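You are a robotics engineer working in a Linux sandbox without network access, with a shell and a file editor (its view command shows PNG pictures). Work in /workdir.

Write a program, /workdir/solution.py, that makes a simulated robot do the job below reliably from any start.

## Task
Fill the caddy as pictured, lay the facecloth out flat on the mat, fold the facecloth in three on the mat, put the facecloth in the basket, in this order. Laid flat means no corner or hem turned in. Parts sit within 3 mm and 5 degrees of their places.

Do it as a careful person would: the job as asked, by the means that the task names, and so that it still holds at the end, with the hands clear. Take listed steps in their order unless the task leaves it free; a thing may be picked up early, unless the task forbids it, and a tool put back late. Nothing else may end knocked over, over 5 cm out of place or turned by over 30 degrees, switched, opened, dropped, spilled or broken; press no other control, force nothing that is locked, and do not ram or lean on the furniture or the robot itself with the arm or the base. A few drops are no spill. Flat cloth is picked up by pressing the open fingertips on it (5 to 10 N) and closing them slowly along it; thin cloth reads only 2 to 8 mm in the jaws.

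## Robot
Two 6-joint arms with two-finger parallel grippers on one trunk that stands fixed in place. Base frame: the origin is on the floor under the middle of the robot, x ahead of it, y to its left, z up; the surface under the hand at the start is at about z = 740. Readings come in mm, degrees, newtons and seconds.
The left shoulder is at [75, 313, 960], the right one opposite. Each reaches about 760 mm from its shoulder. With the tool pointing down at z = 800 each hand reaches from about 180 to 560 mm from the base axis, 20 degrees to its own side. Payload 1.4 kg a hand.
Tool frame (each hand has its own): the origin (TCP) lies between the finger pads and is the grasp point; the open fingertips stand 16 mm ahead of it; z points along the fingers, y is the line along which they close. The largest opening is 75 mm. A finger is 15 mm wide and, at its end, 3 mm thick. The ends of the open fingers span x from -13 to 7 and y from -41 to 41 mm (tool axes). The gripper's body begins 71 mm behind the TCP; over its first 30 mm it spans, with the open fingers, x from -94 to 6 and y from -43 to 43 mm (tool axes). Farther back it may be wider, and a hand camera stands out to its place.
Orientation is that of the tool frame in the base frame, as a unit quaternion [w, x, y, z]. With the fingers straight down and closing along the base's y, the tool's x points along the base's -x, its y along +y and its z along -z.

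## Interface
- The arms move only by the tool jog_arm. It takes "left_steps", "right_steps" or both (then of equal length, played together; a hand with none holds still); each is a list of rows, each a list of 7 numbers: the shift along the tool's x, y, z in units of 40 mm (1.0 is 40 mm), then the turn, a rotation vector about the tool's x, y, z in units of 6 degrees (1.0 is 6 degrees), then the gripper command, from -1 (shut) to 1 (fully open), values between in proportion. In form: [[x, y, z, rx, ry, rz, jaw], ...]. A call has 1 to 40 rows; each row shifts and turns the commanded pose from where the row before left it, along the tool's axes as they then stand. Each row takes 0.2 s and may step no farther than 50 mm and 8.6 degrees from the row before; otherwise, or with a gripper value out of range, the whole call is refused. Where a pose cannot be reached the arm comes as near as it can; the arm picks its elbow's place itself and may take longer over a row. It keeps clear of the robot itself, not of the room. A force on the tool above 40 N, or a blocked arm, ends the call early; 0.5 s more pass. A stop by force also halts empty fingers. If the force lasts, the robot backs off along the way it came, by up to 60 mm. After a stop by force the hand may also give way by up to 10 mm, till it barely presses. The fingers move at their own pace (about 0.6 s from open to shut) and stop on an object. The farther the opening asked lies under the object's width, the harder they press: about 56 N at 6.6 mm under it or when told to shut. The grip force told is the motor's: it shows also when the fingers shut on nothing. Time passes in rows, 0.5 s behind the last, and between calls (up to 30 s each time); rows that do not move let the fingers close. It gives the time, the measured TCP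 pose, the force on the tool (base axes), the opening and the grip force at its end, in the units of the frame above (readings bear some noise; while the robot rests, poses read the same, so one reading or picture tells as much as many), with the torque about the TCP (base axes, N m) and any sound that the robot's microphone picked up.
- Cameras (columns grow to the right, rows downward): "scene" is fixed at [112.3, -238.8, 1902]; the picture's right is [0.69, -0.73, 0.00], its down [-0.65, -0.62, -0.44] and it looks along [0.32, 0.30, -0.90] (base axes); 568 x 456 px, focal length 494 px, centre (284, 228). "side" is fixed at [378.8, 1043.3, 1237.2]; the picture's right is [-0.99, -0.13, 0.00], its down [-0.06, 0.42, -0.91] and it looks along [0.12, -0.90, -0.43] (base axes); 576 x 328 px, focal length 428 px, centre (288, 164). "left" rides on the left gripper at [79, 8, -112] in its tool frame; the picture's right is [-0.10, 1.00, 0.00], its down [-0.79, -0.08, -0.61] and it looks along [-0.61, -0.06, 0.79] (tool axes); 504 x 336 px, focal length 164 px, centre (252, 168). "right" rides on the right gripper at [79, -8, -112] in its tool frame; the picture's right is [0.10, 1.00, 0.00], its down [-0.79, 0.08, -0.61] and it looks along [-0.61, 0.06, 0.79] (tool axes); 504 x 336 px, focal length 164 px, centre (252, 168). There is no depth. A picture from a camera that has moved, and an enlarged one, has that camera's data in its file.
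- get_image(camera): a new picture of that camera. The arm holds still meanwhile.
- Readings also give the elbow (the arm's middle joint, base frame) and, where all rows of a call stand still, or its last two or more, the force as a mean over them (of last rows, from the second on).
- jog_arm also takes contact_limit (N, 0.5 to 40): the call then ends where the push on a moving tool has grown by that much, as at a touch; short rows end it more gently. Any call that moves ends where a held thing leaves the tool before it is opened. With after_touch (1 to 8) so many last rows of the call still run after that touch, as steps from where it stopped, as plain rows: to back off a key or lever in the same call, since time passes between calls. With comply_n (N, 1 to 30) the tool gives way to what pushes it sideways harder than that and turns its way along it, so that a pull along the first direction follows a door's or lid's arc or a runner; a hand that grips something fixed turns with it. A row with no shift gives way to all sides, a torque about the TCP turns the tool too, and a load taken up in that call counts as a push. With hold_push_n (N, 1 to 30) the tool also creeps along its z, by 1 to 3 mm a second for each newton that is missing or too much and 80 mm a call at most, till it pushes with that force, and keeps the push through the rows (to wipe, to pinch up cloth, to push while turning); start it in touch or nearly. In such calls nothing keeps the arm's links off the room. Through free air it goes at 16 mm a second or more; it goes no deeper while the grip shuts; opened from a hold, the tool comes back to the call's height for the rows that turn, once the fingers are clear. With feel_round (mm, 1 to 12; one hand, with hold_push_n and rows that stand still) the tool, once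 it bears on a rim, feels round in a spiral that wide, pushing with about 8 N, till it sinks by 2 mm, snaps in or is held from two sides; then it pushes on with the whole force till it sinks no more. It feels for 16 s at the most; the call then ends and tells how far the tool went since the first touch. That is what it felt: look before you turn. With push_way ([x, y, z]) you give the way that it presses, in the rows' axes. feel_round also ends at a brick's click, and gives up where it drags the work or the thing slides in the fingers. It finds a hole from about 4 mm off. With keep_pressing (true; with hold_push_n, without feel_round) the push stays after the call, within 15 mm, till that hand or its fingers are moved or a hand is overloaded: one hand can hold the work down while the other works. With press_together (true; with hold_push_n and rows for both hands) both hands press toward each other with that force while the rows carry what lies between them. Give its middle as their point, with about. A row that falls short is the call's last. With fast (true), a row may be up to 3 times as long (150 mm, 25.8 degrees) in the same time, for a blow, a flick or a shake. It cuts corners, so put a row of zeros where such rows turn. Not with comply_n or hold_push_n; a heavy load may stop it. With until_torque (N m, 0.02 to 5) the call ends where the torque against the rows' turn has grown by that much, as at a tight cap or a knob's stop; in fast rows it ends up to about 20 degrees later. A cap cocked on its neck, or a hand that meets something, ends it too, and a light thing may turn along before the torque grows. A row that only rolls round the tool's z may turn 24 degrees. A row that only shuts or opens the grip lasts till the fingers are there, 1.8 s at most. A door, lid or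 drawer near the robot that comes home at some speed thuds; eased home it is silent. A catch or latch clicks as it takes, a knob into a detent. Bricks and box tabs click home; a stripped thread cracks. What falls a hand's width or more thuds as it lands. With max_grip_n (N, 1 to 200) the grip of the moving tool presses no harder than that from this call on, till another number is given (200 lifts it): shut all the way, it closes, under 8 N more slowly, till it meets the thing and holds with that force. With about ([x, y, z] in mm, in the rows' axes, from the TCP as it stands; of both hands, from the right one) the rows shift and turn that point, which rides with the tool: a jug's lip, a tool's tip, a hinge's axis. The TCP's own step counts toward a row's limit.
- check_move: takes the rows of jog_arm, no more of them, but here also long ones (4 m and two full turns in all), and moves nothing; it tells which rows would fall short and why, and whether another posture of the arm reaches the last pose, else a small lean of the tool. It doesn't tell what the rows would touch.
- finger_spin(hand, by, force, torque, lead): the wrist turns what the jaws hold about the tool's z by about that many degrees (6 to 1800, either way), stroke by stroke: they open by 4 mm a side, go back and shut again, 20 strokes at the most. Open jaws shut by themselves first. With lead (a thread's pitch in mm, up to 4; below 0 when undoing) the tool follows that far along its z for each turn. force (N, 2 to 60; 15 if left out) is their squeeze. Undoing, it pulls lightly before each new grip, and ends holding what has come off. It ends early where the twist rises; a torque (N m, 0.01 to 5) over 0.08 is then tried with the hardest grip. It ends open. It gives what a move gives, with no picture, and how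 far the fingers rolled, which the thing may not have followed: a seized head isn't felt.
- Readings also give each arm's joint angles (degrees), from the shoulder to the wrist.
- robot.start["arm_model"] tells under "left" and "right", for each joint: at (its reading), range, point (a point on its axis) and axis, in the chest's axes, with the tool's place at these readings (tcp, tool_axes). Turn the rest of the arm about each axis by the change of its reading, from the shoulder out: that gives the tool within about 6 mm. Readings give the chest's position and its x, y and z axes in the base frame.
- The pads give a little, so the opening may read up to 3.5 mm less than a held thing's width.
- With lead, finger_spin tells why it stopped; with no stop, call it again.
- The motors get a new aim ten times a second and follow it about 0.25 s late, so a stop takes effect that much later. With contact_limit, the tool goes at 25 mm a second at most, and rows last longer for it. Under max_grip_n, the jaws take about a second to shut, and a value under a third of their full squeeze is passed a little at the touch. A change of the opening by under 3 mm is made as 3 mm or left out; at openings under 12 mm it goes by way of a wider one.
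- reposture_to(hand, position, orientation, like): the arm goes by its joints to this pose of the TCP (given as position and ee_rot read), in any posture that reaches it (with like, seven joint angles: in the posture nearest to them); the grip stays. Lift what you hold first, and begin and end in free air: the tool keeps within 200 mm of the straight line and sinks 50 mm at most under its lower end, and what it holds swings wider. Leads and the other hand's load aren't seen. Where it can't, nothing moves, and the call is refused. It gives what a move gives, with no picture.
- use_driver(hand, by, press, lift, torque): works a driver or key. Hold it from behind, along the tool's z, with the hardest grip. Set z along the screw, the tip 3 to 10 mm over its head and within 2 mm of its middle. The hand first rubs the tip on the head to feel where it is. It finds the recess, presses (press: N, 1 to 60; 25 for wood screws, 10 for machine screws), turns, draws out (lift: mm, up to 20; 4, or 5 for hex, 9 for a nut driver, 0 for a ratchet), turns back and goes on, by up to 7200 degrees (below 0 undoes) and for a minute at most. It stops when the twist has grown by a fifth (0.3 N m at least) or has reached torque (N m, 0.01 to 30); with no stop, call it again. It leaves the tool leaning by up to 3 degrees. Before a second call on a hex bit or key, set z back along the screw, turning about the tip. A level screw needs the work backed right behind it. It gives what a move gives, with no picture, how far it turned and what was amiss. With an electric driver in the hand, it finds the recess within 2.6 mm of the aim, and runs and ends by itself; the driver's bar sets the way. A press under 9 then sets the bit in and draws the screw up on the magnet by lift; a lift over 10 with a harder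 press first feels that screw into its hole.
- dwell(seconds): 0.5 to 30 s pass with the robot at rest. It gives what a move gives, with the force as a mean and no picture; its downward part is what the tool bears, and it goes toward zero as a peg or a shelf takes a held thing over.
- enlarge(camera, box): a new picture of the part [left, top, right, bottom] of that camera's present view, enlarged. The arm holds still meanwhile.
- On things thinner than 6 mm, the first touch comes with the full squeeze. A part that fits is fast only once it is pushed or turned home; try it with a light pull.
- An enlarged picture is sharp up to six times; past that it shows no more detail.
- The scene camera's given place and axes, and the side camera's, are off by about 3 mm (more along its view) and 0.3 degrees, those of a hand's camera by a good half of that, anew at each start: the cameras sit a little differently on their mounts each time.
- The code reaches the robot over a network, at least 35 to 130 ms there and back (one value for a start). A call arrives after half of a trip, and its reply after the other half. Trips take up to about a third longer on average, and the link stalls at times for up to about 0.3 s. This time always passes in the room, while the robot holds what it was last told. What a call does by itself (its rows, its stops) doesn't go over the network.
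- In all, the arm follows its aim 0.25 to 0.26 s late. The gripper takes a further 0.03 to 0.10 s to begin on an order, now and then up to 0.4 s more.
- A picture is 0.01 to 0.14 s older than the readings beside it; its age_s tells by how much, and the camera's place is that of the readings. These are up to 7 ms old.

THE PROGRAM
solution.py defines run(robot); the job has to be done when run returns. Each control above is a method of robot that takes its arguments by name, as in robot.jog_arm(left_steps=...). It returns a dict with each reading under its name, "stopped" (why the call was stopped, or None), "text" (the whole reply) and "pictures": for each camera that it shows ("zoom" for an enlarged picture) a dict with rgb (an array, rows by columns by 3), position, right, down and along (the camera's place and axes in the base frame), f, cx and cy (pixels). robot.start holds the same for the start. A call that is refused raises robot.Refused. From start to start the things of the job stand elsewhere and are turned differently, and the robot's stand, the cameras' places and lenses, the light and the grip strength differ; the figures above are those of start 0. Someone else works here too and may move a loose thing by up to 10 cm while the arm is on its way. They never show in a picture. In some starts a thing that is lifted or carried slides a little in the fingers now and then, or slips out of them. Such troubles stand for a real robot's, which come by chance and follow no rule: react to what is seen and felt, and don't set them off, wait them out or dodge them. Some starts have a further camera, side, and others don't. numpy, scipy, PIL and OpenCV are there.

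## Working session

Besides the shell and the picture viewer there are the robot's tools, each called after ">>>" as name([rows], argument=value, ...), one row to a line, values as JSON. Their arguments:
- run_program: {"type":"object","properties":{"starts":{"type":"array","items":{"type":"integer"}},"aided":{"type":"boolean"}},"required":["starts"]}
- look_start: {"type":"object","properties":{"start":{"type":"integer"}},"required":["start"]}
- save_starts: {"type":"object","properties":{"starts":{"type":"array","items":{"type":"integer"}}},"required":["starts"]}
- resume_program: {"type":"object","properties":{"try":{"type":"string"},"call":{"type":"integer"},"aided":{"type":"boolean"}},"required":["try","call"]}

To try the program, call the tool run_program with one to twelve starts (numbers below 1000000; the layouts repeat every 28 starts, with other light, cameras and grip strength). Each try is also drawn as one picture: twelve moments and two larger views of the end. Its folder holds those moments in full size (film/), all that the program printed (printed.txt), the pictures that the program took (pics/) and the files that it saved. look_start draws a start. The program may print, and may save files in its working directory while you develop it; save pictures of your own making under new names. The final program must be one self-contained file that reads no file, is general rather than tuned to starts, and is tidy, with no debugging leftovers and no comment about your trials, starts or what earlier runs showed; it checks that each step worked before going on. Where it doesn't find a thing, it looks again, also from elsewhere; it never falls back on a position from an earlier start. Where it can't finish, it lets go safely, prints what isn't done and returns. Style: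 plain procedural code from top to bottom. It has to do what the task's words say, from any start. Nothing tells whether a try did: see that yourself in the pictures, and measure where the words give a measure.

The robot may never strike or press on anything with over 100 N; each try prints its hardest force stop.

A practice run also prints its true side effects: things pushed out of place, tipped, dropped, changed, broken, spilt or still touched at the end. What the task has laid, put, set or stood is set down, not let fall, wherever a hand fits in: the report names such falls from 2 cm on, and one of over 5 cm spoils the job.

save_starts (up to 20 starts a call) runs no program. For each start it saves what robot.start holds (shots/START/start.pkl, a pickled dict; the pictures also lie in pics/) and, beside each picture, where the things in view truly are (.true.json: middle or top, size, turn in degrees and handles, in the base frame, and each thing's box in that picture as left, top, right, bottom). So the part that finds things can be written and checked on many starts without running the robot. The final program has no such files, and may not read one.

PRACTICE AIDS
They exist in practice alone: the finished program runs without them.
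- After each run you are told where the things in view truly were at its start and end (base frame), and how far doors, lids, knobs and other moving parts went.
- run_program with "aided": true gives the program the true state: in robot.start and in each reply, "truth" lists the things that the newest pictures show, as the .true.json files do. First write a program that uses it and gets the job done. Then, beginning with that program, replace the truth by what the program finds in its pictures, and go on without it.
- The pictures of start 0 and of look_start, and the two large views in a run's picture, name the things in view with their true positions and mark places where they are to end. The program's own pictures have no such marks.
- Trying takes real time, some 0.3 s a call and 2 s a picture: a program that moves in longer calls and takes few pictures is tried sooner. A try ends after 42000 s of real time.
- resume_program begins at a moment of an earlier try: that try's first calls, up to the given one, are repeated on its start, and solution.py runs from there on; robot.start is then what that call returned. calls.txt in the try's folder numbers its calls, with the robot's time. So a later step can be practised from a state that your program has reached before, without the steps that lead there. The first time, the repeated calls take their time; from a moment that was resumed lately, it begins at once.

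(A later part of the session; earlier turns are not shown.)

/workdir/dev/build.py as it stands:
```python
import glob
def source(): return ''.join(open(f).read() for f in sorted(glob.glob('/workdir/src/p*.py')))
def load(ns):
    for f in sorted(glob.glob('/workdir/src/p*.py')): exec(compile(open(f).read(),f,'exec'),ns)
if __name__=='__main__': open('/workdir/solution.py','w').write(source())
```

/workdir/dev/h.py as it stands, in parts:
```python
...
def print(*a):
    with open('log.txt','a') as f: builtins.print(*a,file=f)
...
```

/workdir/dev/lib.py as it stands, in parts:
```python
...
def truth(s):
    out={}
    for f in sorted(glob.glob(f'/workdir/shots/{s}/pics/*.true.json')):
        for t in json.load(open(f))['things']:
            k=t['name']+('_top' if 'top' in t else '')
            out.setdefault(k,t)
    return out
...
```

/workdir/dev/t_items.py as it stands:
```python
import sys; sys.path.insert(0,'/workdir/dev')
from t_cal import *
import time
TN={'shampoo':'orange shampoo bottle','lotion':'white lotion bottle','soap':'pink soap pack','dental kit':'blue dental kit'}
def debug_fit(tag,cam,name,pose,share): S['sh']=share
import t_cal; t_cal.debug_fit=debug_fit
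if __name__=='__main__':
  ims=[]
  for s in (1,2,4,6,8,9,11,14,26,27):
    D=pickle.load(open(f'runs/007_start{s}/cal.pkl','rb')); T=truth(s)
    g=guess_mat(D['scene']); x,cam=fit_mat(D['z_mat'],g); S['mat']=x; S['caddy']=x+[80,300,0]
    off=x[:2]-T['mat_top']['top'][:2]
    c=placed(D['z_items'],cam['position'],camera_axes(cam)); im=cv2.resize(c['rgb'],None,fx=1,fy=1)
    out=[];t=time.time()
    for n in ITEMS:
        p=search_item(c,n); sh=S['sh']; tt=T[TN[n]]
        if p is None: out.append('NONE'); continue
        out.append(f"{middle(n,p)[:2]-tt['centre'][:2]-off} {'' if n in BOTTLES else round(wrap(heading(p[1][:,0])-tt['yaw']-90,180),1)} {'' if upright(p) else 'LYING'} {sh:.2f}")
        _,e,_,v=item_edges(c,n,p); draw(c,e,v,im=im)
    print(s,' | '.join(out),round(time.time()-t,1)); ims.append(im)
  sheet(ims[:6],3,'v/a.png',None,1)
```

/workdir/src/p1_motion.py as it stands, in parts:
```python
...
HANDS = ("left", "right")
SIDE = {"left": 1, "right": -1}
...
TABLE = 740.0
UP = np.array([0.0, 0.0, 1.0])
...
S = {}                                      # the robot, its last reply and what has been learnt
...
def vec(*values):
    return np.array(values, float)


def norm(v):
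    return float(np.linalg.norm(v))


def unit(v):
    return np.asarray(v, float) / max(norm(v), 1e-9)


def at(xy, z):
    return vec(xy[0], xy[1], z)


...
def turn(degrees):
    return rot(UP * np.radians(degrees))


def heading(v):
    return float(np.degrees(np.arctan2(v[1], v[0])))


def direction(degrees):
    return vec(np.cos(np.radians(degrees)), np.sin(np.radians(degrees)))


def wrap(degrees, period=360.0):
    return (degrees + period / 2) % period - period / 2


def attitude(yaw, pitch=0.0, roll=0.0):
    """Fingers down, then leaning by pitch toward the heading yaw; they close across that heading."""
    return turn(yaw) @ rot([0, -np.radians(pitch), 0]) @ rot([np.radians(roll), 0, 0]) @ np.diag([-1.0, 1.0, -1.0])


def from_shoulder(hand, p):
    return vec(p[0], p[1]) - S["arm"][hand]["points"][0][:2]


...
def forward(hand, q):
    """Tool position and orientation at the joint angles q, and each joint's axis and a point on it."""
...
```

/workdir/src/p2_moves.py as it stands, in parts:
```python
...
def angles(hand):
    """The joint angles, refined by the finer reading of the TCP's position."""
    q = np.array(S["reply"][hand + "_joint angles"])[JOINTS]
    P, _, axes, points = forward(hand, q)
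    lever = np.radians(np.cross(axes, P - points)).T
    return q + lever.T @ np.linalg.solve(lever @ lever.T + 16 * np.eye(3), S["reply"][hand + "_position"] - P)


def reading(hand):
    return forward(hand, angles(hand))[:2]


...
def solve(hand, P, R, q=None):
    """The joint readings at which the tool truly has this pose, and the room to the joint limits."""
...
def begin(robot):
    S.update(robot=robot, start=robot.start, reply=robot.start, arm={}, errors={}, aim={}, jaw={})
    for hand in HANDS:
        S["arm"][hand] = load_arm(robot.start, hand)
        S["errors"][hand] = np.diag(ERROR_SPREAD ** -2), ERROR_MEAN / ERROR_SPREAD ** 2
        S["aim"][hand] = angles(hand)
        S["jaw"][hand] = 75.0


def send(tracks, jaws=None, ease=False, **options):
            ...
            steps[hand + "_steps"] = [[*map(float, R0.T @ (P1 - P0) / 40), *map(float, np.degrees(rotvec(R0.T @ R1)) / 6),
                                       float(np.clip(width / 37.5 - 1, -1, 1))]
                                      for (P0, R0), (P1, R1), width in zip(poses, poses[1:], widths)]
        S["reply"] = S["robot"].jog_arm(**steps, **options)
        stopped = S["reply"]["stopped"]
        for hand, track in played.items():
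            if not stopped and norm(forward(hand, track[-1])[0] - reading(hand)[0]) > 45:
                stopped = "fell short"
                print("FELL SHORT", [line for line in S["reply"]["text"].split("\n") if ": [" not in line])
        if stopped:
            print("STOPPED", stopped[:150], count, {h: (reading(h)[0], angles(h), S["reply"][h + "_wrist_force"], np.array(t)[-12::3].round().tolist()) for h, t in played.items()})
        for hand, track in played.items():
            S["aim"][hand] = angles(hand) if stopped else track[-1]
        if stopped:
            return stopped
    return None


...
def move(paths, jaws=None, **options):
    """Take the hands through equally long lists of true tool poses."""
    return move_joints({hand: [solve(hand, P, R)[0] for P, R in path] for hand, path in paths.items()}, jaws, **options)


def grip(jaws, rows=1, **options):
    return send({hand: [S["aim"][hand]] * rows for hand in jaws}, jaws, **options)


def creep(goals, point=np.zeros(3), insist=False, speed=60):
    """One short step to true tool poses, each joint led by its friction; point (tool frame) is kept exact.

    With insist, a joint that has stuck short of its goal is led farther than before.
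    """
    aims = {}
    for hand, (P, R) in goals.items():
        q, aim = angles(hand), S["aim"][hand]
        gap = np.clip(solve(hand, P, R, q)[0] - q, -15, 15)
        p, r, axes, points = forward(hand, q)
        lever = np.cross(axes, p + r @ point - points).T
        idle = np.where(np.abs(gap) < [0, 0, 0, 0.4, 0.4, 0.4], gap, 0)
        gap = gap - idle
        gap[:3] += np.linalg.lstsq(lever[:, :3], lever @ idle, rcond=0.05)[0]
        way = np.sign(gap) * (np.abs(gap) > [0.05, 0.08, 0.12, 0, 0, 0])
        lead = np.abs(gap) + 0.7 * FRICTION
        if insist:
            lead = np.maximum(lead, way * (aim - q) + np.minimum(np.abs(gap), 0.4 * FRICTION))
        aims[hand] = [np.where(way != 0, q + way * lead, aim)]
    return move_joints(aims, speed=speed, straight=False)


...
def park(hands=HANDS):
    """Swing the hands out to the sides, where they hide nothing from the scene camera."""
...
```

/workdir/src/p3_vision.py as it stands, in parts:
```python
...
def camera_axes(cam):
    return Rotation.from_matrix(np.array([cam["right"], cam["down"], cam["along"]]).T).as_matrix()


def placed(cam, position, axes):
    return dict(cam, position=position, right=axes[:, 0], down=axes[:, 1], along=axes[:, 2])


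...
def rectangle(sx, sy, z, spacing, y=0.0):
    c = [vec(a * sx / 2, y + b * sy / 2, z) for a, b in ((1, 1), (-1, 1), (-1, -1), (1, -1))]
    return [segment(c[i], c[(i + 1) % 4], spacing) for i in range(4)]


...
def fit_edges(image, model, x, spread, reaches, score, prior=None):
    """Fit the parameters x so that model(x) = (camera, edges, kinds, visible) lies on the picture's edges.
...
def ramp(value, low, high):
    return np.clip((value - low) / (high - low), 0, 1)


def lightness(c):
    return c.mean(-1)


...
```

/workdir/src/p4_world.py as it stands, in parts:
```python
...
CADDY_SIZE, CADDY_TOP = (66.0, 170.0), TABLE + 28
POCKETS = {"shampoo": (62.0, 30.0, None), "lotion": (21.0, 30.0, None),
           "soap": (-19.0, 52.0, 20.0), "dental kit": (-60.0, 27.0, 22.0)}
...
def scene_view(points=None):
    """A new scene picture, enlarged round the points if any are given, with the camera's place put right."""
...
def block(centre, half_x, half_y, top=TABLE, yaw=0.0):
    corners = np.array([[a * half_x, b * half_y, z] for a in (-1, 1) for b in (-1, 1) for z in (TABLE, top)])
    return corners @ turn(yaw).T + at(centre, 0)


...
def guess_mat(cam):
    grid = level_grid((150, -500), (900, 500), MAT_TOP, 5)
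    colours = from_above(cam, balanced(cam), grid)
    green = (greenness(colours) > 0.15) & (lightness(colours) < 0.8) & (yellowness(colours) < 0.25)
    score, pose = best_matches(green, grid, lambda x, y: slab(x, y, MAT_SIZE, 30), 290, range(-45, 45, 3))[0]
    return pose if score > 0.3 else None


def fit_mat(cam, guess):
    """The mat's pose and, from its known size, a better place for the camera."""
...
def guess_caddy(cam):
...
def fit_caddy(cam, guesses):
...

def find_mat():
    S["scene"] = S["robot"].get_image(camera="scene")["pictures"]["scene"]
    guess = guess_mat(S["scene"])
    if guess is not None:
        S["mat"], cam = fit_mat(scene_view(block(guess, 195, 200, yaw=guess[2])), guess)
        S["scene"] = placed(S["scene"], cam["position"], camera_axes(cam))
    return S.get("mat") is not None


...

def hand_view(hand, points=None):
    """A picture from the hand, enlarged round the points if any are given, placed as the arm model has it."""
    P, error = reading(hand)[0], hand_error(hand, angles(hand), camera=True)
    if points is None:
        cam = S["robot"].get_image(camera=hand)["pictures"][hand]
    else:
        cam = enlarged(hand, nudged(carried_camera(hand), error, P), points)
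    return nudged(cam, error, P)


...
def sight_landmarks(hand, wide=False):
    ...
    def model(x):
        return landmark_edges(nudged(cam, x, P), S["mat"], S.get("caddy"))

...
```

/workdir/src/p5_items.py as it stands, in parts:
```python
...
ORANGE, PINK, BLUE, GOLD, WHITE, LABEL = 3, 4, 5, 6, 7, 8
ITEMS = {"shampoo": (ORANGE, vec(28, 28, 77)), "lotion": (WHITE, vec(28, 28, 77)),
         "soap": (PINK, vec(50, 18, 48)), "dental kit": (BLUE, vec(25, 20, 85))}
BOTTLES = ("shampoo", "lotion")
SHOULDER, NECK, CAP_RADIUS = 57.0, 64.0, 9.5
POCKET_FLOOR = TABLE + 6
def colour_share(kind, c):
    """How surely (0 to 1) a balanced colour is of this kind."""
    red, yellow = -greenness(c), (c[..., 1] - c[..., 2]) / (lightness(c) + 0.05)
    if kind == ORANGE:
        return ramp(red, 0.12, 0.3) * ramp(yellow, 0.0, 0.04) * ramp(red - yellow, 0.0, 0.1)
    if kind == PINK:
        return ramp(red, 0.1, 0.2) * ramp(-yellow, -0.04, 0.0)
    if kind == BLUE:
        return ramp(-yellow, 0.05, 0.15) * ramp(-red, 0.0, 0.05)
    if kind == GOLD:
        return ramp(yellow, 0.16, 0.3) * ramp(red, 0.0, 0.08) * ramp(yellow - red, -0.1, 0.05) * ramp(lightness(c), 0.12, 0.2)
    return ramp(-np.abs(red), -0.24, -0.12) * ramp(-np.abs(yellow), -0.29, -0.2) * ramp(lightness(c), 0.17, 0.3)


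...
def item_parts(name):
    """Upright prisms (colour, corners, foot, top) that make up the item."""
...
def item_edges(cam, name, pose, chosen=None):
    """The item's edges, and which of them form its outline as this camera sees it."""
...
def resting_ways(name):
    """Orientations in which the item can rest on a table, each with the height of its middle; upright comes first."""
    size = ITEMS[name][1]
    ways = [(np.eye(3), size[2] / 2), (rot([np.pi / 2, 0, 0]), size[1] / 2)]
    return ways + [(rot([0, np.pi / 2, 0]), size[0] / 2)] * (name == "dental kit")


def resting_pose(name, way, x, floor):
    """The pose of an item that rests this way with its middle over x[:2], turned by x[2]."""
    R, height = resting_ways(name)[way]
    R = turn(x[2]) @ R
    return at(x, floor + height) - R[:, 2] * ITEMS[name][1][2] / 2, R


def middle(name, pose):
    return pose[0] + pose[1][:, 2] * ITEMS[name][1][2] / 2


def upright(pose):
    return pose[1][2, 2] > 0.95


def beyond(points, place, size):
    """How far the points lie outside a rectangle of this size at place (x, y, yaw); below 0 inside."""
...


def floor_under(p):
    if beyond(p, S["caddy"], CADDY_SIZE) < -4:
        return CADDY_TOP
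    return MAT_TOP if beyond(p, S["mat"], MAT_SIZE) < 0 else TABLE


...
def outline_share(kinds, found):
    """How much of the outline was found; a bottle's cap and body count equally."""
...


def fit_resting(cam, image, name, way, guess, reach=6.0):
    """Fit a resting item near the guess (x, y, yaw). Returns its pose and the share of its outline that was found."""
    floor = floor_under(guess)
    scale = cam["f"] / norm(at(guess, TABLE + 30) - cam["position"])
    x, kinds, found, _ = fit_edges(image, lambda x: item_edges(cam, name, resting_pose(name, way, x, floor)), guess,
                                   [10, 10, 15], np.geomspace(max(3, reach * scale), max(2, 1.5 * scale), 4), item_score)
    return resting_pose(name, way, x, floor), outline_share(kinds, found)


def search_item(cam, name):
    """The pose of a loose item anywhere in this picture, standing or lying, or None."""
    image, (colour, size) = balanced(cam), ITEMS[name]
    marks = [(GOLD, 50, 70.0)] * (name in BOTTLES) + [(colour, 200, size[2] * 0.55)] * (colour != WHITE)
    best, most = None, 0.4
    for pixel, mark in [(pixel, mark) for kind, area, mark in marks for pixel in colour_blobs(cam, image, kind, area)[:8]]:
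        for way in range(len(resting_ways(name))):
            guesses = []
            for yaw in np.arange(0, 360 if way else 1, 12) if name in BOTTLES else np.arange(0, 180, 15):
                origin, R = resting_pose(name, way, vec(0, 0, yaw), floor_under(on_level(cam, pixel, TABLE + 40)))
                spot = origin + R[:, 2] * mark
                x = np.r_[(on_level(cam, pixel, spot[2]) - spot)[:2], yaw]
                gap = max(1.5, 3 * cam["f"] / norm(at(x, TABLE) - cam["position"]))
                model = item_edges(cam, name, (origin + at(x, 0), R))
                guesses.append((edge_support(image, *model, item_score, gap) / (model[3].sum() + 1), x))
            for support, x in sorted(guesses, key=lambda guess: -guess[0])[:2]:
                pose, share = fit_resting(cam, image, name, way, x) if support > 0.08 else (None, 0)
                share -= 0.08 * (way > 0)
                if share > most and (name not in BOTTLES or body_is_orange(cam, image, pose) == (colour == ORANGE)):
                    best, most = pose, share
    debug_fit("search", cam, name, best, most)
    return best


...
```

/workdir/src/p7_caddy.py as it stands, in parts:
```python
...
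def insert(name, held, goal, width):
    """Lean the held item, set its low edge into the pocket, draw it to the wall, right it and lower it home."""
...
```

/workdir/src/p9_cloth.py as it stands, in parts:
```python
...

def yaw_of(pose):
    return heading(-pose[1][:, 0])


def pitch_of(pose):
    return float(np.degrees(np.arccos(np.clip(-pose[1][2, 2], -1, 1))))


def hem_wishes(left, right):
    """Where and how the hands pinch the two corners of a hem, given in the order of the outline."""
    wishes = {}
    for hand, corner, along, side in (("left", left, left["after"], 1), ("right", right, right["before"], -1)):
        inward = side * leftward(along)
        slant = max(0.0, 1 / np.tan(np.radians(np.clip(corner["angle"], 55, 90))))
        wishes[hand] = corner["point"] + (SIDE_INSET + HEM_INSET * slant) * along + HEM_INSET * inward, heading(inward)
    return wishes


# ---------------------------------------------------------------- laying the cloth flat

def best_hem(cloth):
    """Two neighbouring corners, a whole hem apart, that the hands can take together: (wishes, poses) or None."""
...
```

```bash
cd /workdir; cp -r src dev/src_ctx3; python3 - <<'E'
def sub(p,a,b,n=1):
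    s=open(p).read(); assert s.count(a)>=1,(p,a); open(p,'w').write(s.replace(a,b) if n==0 else s.replace(a,b,n))
p='src/p1_motion.py'
sub(p,'''def from_shoulder(hand, p):''','''def yaw_of(pose):
    return wrap(heading(pose[1][:, 1]) - 90)


def pitch_of(pose):
    return float(np.degrees(np.arccos(np.clip(-pose[1][2, 2], -1, 1))))


def combined(a, b):
    return a[0] + a[1] @ b[0], a[1] @ b[1]


def inverted(a):
    return -a[1].T @ a[0], a[1].T


def raised(pose, height):
    return pose[0] + UP * height, pose[1]


def from_shoulder(hand, p):''')
p='src/p2_moves.py'
sub(p,'''if ": [" not in line])
        if stopped:
            print("STOPPED", stopped[:150], count, {h: (reading(h)[0], angles(h), S["reply"][h + "_wrist_force"], np.array(t)[-12::3].round().tolist()) for h, t in played.items()})
''','''if ": [" not in line])  # dbg
        if stopped: print("STOPPED", S["reply"]["clock"], stopped[:150], count, {h: (reading(h)[0], angles(h), S["reply"][h + "_wrist_force"], np.array(t)[-12::3].round().tolist()) for h, t in played.items()})  # dbg
''')
sub(p,'''S.update(robot=robot, start=robot.start, reply=robot.start, arm={}, errors={}, aim={}, jaw={})''',
'''S.clear()
    S.update(robot=robot, start=robot.start, reply=robot.start, arm={}, errors={}, aim={}, jaw={},
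             mat=None, caddy=None, basket=None, items={}, seated=[])''')
sub(p,'''def creep(goals,''','''def press(hand, force, rows, **options):
    """Let the tool creep straight down till it pushes with this force."""
    return grip({hand: S["jaw"][hand]}, rows, hold_push_n=force, push_way=(reading(hand)[1].T @ -UP).tolist(), **options)


def renew_aim(hand, q):
    """Give the arm an absolute aim, since a call that presses shifts the aim by an amount that is not told."""
    P, R = forward(hand, q)[:2]
    try:
        S["reply"] = S["robot"].reposture_to(hand=hand, position=P.tolist(), like=list(S["reply"][hand + "_joint angles"]),
                                             orientation=np.roll(Rotation.from_matrix(R).as_quat(), 1).tolist())
        S["aim"][hand] = q
    except S["robot"].Refused:
        print("REPOSTURE REFUSED", hand, P)  # dbg
        S["aim"][hand] = angles(hand)


def creep(goals,''')

p='src/p4_world.py'
s=open(p).read()
a=s.index('def find_mat():'); b=s.index('def hand_view(')
s=s[:a]+'''def views_of(place):
    """Pictures that show this place: first from the scene camera, then from each hand held high over the table."""
    park()
    yield scene_view()
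    for hand in sorted(HANDS, key=lambda hand: -SIDE[hand] * place[1]):
        toward = unit(from_shoulder(hand, place))
        P = at(place[:2] - toward * max(150, norm(from_shoulder(hand, place)) - 330), 980)
        move({hand: [(P, attitude(heading(toward), 15))]}, straight=False, still=1)
        cam = hand_view(hand)
        park([hand])
        yield cam


def find_mat():
    S["scene"] = S["start"]["pictures"]["scene"]
    for cam in views_of(vec(480, 0)):
        guess = guess_mat(cam)
        if guess is not None:
            S["mat"], cam = fit_mat(scene_view(block(guess, 195, 200, yaw=guess[2])), guess)
            if S["mat"] is not None:
                S["scene"] = placed(S["scene"], cam["position"], camera_axes(cam))
                return True
    return False


def find_caddy():
    """Find the caddy, or see whether it is still where it was."""
    def closely(guesses):
        return fit_caddy(scene_view(block(guesses[0], 70, 115, yaw=guesses[0][2])), guesses) if guesses else None

    park()
    seen = None if S["caddy"] is None else closely([S["caddy"]])
    for cam in views_of(S["mat"][:2] + [80, 300]) if seen is None else []:
        seen = closely(guess_caddy(cam))
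        if seen is not None:
            break
    if seen is not None and (S["caddy"] is None or norm(seen - S["caddy"]) > 2):
        S["caddy"] = seen
    print("caddy", seen)  # dbg
    return seen is not None


'''+s[b:]
s=s.replace('S.get("caddy")','S["caddy"]')
open(p,'w').write(s)

p='src/p5_items.py'
sub(p,'''        return ramp(yellow, 0.16, 0.3) * ramp(red, 0.0, 0.08) * ramp(yellow - red, -0.1, 0.05) * ramp(lightness(c), 0.12, 0.2)''',
'''        return ramp(yellow, 0.16, 0.3) * ramp(red, -0.02, 0.06) * ramp(yellow - red, -0.1, 0.05) * ramp(lightness(c), 0.12, 0.2)''')
sub(p,'''def middle(name, pose):''','''def resting_place(name, pose):
    """The way in which the item rests at this pose, and the place (x, y, yaw) of its middle."""
    way = int(np.argmax([abs(R[2] @ pose[1][2]) for R, _ in resting_ways(name)]))
    return way, np.r_[middle(name, pose)[:2], heading((pose[1] @ resting_ways(name)[way][0].T)[:, 0])]


def middle(name, pose):''')
sub(p,'''    x, kinds, found, _ = fit_edges(image, lambda x: item_edges(cam, name, resting_pose(name, way, x, floor)), guess,
                                   [10, 10, 15], np.geomspace(max(3, reach * scale), max(2, 1.5 * scale), 4), item_score)
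    return resting_pose(name, way, x, floor), outline_share(kinds, found)''',
'''    x, kinds, found, _ = fit_edges(image, lambda x: item_edges(cam, name, resting_pose(name, way, x, floor + x[3])),
                                   np.r_[guess, 0], [10, 10, 15, 1.2],
                                   np.geomspace(max(3, reach * scale), max(2, 1.8 * scale), 4), item_score)
    return resting_pose(name, way, x, floor + x[3]), outline_share(kinds, found)''')
sub(p,'''    best, most = None, 0.4
''','''    best, most = None, 0.45 if colour == WHITE else 0.33
''')
sub(p,'''debug_fit("search", cam, name, best, most)''','''debug_fit("search", cam, name, best, most)  # dbg''')
E
cat > src/p6_plan.py <<'E'


# ---------------------------------------------------------------- planning a grasp

def hand_points(width):
    """Points on the fingers, the gripper's body and its camera at this opening (tool frame of the left hand)."""
    points = []
    for up, front, thick in ((0, -13, 4), (10, -20, 6), (20, -27, 8), (30, -34, 10), (40, -42, 13), (50, -52, 16),
                             (62, -72, 21), (75, -94, 23)):
        points += [(x, side * (width / 2 + out), 16 - up) for x in np.linspace(front, 7, 3 + up // 8)
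                   for side in (-1, 1) for out in (0, thick)]
    points += [(x, y, z) for x in np.linspace(-94, 10, 8) for y in np.linspace(-55, 55, 9) for z in (-68, -100)]
    points += [(x, y, z) for x in (20, 35, 50, 65, 80, 97) for y in (-6, 8, 22) for z in (-100, -130)]
    return np.array(points, float)


def item_points(name):
    """Points on the body of an item, in its own frame."""
    _, corners, _, top = item_parts(name)[0]
    ring = corners[::3] if name in BOTTLES else np.concatenate(rectangle(*ITEMS[name][1][:2], 0, 6))[:, 0, :2]
    return np.array([at(p, z) for p in ring for z in (0, top / 2, top)])


def gap_to_item(points, name, pose):
    local = (points - pose[0]) @ pose[1]
    size = ITEMS[name][1]
    if name in BOTTLES:
        radial = np.hypot(local[..., 0], local[..., 1])
        return np.minimum(np.maximum(radial - size[0] / 2, np.maximum(local[..., 2] - NECK + 3, -local[..., 2])),
                          np.maximum(radial - CAP_RADIUS, np.abs(local[..., 2] - size[2] / 2) - size[2] / 2))
    return (np.abs(local - [0, 0, size[2] / 2]) - size / 2).max(-1)


def gap_to_things(points, skip=None):
    """The least gap from these points to the caddy, the cards behind it and every item but one."""
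    gaps = [np.maximum(S["mat"][0] + 225 - points[..., 0], points[..., 2] - TABLE - 260),
            np.maximum(beyond(points, S["caddy"], CADDY_SIZE), points[..., 2] - CADDY_TOP)]
    poses = {**S["items"], **{name: seat(name) for name in S["seated"]}}
    gaps += [gap_to_item(points, name, pose) for name, pose in poses.items() if name != skip and pose is not None]
    return float(np.min(gaps))


def seat(name):
    """The pose of the item in its pocket."""
    R = turn(S["caddy"][2])
    return at(S["caddy"], POCKET_FLOOR) + R[:, 1] * POCKETS[name][0], R


def grasp_width(name, pose, R):
    size = ITEMS[name][1]
    return size[0] if name in BOTTLES else float(np.abs(pose[1].T @ R[:, 1]) @ size)


def grasps(name, pose, pitch, every):
    """Tool poses that hold a standing or lying item, each with the width held."""
    if upright(pose):
        yaws = np.arange(-120, 121, 15.0) if name in BOTTLES else heading(pose[1][:, 0]) + np.arange(0, 360, every)
        point = pose[0] + UP * {"soap": 39, "dental kit": 58}.get(name, 44)
    else:
        yaws = heading(pose[1][:, 2]) + vec(0, 180)
        point = at(pose[0] + pose[1][:, 2] * (32 if name == "soap" else 42), floor_under(middle(name, pose)) + 15)
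    for yaw in yaws:
        R = attitude(yaw, pitch)
        yield (point - R @ vec(-4, 0, 7), R), grasp_width(name, pose, R)


def pose_merit(name, pose, width, lift, enough):
    """How good a place this is for the hand: below 0 if it cannot go there, else the higher the roomier."""
    points = hand_points(width) @ pose[1].T + pose[0]
    gap = gap_to_things(points, name)
    if gap < min(2.0, enough / 4) or points[:, 2].min() < TABLE + 1:
        return -1.0
    room = min(solve("left", *p)[1] for p in (pose, raised(pose, lift)))
    swivel = abs(wrap(yaw_of(pose) - heading(from_shoulder("left", pose[0]))))
    return -1.0 if room < 5 else 1 + min(gap, enough) / enough * 3 + min(room, 10) / 10 - min(swivel, 120) / 120


def like_goals(name, pose, goal, held):
    """The goal, turned about the vertical in all the ways that serve as well."""
    if upright(goal) and (name in BOTTLES or not upright(pose)):
        yaws = (0, 10, -10, 45, 60, -60) if upright(pose) else (0, 45, -45, 90, -90, 115, -115)
        return [(goal[0], turn(S["caddy"][2] + yaw - yaw_of(combined(goal, held))) @ goal[1]) for yaw in yaws]
    return [goal, (goal[0], goal[1] @ turn(180))]


def plan_transfer(name, pose, goals, pitches=(5, 12, 19, 26, 32, 38, 44), every=180, enough=10):
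    """A grasp for the item with which the hand can also set it at one of these poses: (grasp, width, goal) or None."""
    best, most = None, 0.0
    for pitch in pitches:
        if most > 9.6 - abs(pitch) / 25:
            break
        places = {}
        for grasp, width in grasps(name, pose, pitch, every):
            merit = pose_merit(name, grasp, width + 16, 45, 10) - abs(pitch) / 100
            held = combined(inverted(pose), grasp)
            for goal in [like for goal in goals for like in like_goals(name, pose, goal, held)] if merit > -0.5 else []:
                place = combined(goal, held)
                key = tuple(np.round(np.r_[place[0], 20 * place[1].ravel(), width]))
                if key not in places:
                    places[key] = pose_merit(name, place, width + 4, 50, enough)
                if places[key] > 0 and merit + places[key] - abs(pitch) * 0.03 > most:
                    best, most = (grasp, width, goal), merit + places[key] - abs(pitch) * 0.03
    return best


def free_spots(name):
    """Upright poses on clear parts of the table and the mat that the left hand reaches easily, roomiest first."""
    spots = []
    ring = np.array([at(45 * direction(a) + [-15, 0], 22) for a in range(0, 360, 30)] + [22 * UP])
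    for x in np.arange(S["mat"][0] - 125, min(S["mat"][0] + 20, 500), 35):
        for y in S["mat"][1] + vec(60, 100, 240, 280, 320, 360, 400):
            if gap_to_things(ring + [x, y, TABLE], name) > 12:
                merit = min(50, gap_to_things(ring + [x, y, TABLE + 10], name)) - norm(from_shoulder("left", (x, y))) / 20
                spots.append((merit, (vec(x, y, floor_under(vec(x, y))), turn(S["caddy"][2]))))
    return [pose for _, pose in sorted(spots, key=lambda spot: -spot[0])[:5]]


def plan_setting_aside(name, pose):
    """A transfer that leaves an awkwardly placed item easier to take: stood up and squared, or at least turned."""
    spots = free_spots(name)
    if upright(pose):
        return plan_transfer(name, pose, spots, every=90)
    way = resting_place(name, pose)[0]
    across = heading(resting_ways(name)[way][0][:, 2])
    turned = [resting_pose(name, way, np.r_[p[:2], heading(from_shoulder("left", p)) + swivel - across], p[2])
              for p, _ in spots for swivel in (103, -103)]
    return plan_transfer(name, pose, spots, (-36, 42)) or plan_transfer(name, pose, turned, (0, 12, 24, 32))
E
cat > dev/t_plan.py <<'E'
import sys; sys.path.insert(0,'/workdir/dev')
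from lib import *
import build,time; build.load(globals())
np.set_printoptions(precision=0,suppress=True,linewidth=200)
TN={'shampoo':'orange shampoo bottle','lotion':'white lotion bottle','soap':'pink soap pack','dental kit':'blue dental kit'}
class R_: pass
def setup(s):
    r=R_(); r.start=load(s); begin(r); T=truth(s); m=T['mat_top']['top']; S['mat']=vec(m[0],m[1],0); S['caddy']=S['mat']+[80,300,0]
    S['items']={n:(at(T[TN[n]]['centre'],TABLE),turn(T[TN[n]]['yaw']+90)) for n in ITEMS}
    S['basket']=np.r_[T['basket_top']['top'][:2],T['basket_top']['yaw']+90]
def solve_item(n):
    out=''
    for k in range(4):
        pose=S['items'][n]; p=plan_transfer(n,pose,[seat(n)],enough=2.4) if upright(pose) else None
        if p: return out+f"y{yaw_of(p[0]):.0f}>{yaw_of(combined(p[2],combined(inverted(pose),p[0]))):.0f} p{pitch_of(p[0]):.0f}"
        p=plan_setting_aside(n,pose)
        if p is None: return out+'NONE'
        out+='A' if upright(pose) else 'U' if upright(p[2]) else 'T'; S['items'][n]=p[2]
    return out+'LOOP'
if __name__=='__main__':
  rng=np.random.default_rng(1)
  for s in range(28):
    setup(s); out=[]; t=time.time()
    for n in ITEMS:
        if len(sys.argv)>1:
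            p=S['items'][n][0]; S['items'][n]=resting_pose(n,1,np.r_[p[:2],rng.uniform(0,360)],TABLE)
        out.append(solve_item(n).ljust(16)); S['seated'].append(n)
    print(s,int(S['caddy'][0]),'|'.join(out),round(time.time()-t,1))
E
python3 dev/t_plan.py > /tmp/a.txt & python3 dev/t_plan.py lying > /tmp/b.txt; wait; grep -E "A|NONE" /tmp/a.txt; awk '{print $NF}' /tmp/a.txt | sort -n | tail -1; cat /tmp/b.txt; python3 dev/t_items.py
```

```text
19 650 y-0>10 p32      |y30>0 p32       |Ay-0>-0 p32     |y-23>-0 p32      1.5
21 650 y30>-0 p32      |y-0>0 p32       |AAAALOOP        |y-17>0 p32       2.7
2.7
0 550 Uy-30>10 p12    |TUy-30>0 p12    |TUy45>0 p12     |Uy45>-0 p12      1.6
1 650 TUy-30>0 p32    |TUy-30>0 p32    |TUy-0>-0 p32    |Uy-90>-0 p38     2.7
2 550 TUy-45>0 p5     |TUy-45>0 p5     |TUy45>-0 p12    |Uy45>0 p12       2.2
3 550 TUy-45>-0 p5    |TUy-45>-0 p5    |NONE            |Uy45>-0 p12      1.4
4 500 TUy-45>10 p5    |TUy-45>0 p5     |TUy-45>-0 p5    |TUy-45>-0 p5     2.0
5 650 TUy-0>-0 p32    |TUy-30>0 p32    |TUy90>-0 p32    |Uy90>-0 p38      3.1
6 550 TTTTLOOP        |TUy-45>0 p5     |Uy90>-0 p12     |Uy-45>-0 p12     2.2
7 600 TUy-30>10 p26   |TUy-30>-0 p19   |Uy45>-0 p19     |Uy90>-0 p19      2.5
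8 550 TUy-45>10 p12   |TUy-45>0 p5     |Uy45>-0 p12     |Uy-45>0 p12      1.8
9 550 TUy-15>10 p12   |TUy-15>-0 p12   |TUy-90>-0 p12   |Uy45>-0 p12      2.3
10 600 TUy15>10 p19    |TUy15>0 p19     |NONE            |TUy-90>-0 p26    2.1
11 600 TUy-30>10 p26   |Uy15>-0 p19     |TUy90>-0 p19    |TUy90>-0 p19     2.8
12 550 TUy-15>10 p12   |TUy-15>-0 p12   |TUy-90>-0 p12   |TUy45>0 p12      2.3
13 600 TUy-30>10 p19   |TTUy-15>0 p19   |TUy-90>-0 p19   |TUy-90>-0 p26    2.6
14 550 TUy-45>0 p5     |TUy15>-0 p5     |Uy45>-0 p12     |TUy45>0 p12      1.8
15 550 Uy-45>10 p12    |TTTTLOOP        |TUy90>-0 p12    |TUy-45>-0 p12    2.1
16 550 TUy-45>10 p12   |TUy-45>-0 p5    |NONE            |TUy-45>-0 p12    1.9
17 550 TUy-15>10 p12   |TUy-15>-0 p12   |TUy-0>-0 p12    |Uy45>0 p12       2.1
18 550 Uy-45>10 p12    |TUy-45>0 p5     |Uy-45>-0 p12    |Uy-45>-0 p12     1.5
19 650 TUy15>10 p32    |NONE            |TUy-90>-0 p32   |TUy-90>-0 p32    2.1
20 600 TUy-30>10 p26   |TUy-30>-0 p19   |TUy45>-0 p19    |TUy-90>-0 p19    2.9
21 650 TUy-30>0 p32    |TUy15>-0 p32    |TUAALOOP        |TUy-90>-0 p38    3.8
22 600 TUy-0>-0 p19    |TUy-0>-0 p19    |TUy-90>-0 p19   |TUy-90>-0 p26    2.3
23 550 TTTTLOOP        |TUy-45>0 p5     |TUy90>-0 p12    |TUy-45>-0 p12    2.3
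24 650 TUy-0>10 p32    |Uy-30>-0 p32    |TUy90>-0 p32    |TUy-90>-0 p32    2.6
25 600 TUy-15>10 p26   |TUy30>10 p26    |TTTTLOOP        |Uy90>-0 p26      2.9
26 550 TUy-45>-0 p5    |TUy-45>-0 p5    |Uy45>-0 p12     |TUy45>0 p12      1.9
27 550 NONE            |TUy-15>0 p12    |TUy-45>-0 p12   |Uy45>0 p12       1.5
1 [-0.6  1. ]   0.70 | [-1.2  0.5]   0.94 | [-1.1  0.6] -1.2  0.90 | [-1.1  0.5] 0.7  1.00 1.6
2 [-0.1  1.6]   0.75 | [-0.   1.1]   0.86 | [-0.2  2.1] -0.5  0.99 | [-0.5  1.4] -1.5  1.00 1.3
4 [0.7 0.8]   0.65 | [1.1 1.4]   0.80 | [0.4 2.1] -0.5  0.94 | [1.1 1.2] -3.3  0.98 1.4
6 [0.9 2. ]   0.78 | [1.1 1.4]   0.96 | [0.1 2. ] -0.1  0.95 | [-0.6  1.6] -1.6  1.00 1.1
8 [-1.4  0.5]   0.37 | [0.9 1. ]   0.89 | [0.7 0.8] 0.5  0.84 | [0.7 1.1] -0.5  0.53 1.0
9 [-1.3  0.5]   0.56 | [-0.9  0.2]   0.68 | [-1.   0.7] 0.7  1.00 | [-0.7 -0.3] 1.0  0.95 1.2
11 [-1.   1.1]   0.76 | [-1.8  0.2]   0.88 | [-2.2  1. ] 1.2  0.93 | [-1.5 -0.5] 0.2  0.83 0.9
14 [1.2 1.3]   0.58 | [-0.6  1. ]   0.76 | [-1.  1.] -0.6  0.77 | [-0.2  1. ] 0.0  0.90 1.0
26 [-1.5  0.8]   0.65 | [-0.9  0.3]   0.85 | [-1.3  0.1] 1.3  0.93 | [-0.2  0.6] 0.1  0.98 1.6
27 [-0.9  0.6]   0.55 | [-1.4 -0. ]   0.70 | [-1.3  0.7] 0.5  0.81 | [-1.5  0.2] -0.5  0.88 0.8
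```

```bash
cd /workdir; python3 - <<'E'
def sub(p,a,b,n=1):
    s=open(p).read(); assert s.count(a)>=1,(p,a); open(p,'w').write(s.replace(a,b) if n==0 else s.replace(a,b,n))
p='src/p6_plan.py'
sub(p,'''        yaws = (0, 10, -10, 45, 60, -60) if upright(pose) else (0, 45, -45, 90, -90, 115, -115)
        return [(goal[0], turn(S["caddy"][2] + yaw - yaw_of(combined(goal, held))) @ goal[1]) for yaw in yaws]''',
'''        yaws = (S["caddy"][2] + vec(0, 10, -10, 45, 60, -60, -30) if upright(pose)
                else heading(from_shoulder("left", goal[0])) + vec(0, 45, -45, 100, -100))
        return [(goal[0], turn(yaw - yaw_of(combined(goal, held))) @ goal[1]) for yaw in yaws]''')
s=open(p).read(); a=s.index('def free_spots(')
s=s[:a]+'''def free_spots(name):
    """Upright poses on clear parts of the mat, the easiest for the left hand first."""
    spots = [at(S["mat"][:2] + [dx, dy], MAT_TOP) for dx in (-120, -70, -20) for dy in (120, 60, 0, -60)]
    spots = [p for p in spots if gap_to_things(p + UP * vec(5, 25)[:, None], name) > 70]
    return [(p, turn(S["caddy"][2])) for p in sorted(spots, key=lambda p: abs(norm(from_shoulder("left", p)) - 380))[:4]]


def plan_seating(name):
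    pose = S["items"][name]
    return plan_transfer(name, pose, [seat(name)], enough=2.4) if upright(pose) else None


def plan_setting_aside(name):
    """A transfer to the mat that leaves the item easier to take: stood up and squared, or at least turned."""
    pose, spots = S["items"][name], free_spots(name)
    if upright(pose):
        return plan_transfer(name, pose, spots, every=90)
    way = resting_place(name, pose)[0]
    across = heading(resting_ways(name)[way][0][:, 2])
    turned = [resting_pose(name, way, np.r_[p[:2], heading(from_shoulder("left", p)) + swivel - across], p[2])
              for p, _ in spots for swivel in (103, -103)]
    return plan_transfer(name, pose, spots, (-36, 42)) or plan_transfer(name, pose, turned, (0, 12, 24, 32))


def in_the_way(name, planner):
    """The loose item without which the planner would find a way, or None."""
    items = S["items"]
    for other in [other for other in items if other not in (name, *S["seated"]) and items[other] is not None]:
        S["items"] = {**items, other: None}
        plan = planner(name)
        S["items"] = items
        if plan is not None:
            return other
    return None


def next_transfer(name):
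    """What brings this item nearer to its pocket: (the item to move, its plan, whether that seats it) or None."""
    for planner in (plan_seating, plan_setting_aside):
        plan = planner(name)
        if plan is not None:
            return name, plan, planner is plan_seating
        other = in_the_way(name, planner)
        plan = other and plan_setting_aside(other)
        if plan is not None:
            return other, plan, False
    return None
'''
open(p,'w').write(s)
s=open('dev/t_plan.py').read(); a=s.index('def solve_item'); b=s.index("if __name__")
s=s[:a]+'''def solve_item(n):
    out=''
    for k in range(5):
        t=next_transfer(n)
        if t is None: return out+'NONE'
        m,p,direct=t; pose=S['items'][m]
        if direct: return out+f"y{yaw_of(p[0]):.0f}>{yaw_of(combined(p[2],combined(inverted(pose),p[0]))):.0f} p{pitch_of(p[0]):.0f}"
        out+=('' if m==n else '*')+('A' if upright(pose) else 'U' if upright(p[2]) else 'T'); S['items'][m]=p[2]
    return out+'LOOP'
'''+s[b:]
open('dev/t_plan.py','w').write(s)
E
python3 dev/t_plan.py > /tmp/a.txt & python3 dev/t_plan.py lying > /tmp/b.txt; wait; grep -E "A|NONE" /tmp/a.txt; awk '{print $NF}' /tmp/a.txt | sort -n | tail -1; tr '|' '\n' < /tmp/b.txt | grep -oE "[*ATU]+(y|LOOP|NONE)|NONE" | sort | uniq -c
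```

```text
19 650 y-0>10 p32      |y30>0 p32       |*Ay-61>0 p32    |y-0>-0 p32       1.5
21 650 y30>-0 p32      |y-0>0 p32       |*Ay-2>0 p32     |y-0>-0 p32       1.7
1.7
      1 *ATTUy
      1 *ATUy
      1 *AUy
      2 NONE
      1 TTUy
      1 TU*Ay
     80 TUy
     25 Uy
```

```bash
cd /workdir; python3 - <<'E'
def sub(p,a,b,n=1):
    s=open(p).read(); assert s.count(a)>=1,(p,a); open(p,'w').write(s.replace(a,b) if n==0 else s.replace(a,b,n))
p='src/p6_plan.py'
sub(p,'''floor_under(middle(name, pose)) + 15)''','''floor_under(middle(name, pose)))
        point[2] += 17 if pitch > 20 else 15''')
E
python3 dev/t_plan.py lying > /tmp/b.txt; tr '|' '\n' < /tmp/b.txt | grep -oE "[*ATU]+(y|LOOP|NONE)|NONE" | sort | uniq -c
```

```text
      1 *ATTUy
      2 *AUy
      2 NONE
      1 TTUy
     52 TUy
      1 U*Ay
     53 Uy
```

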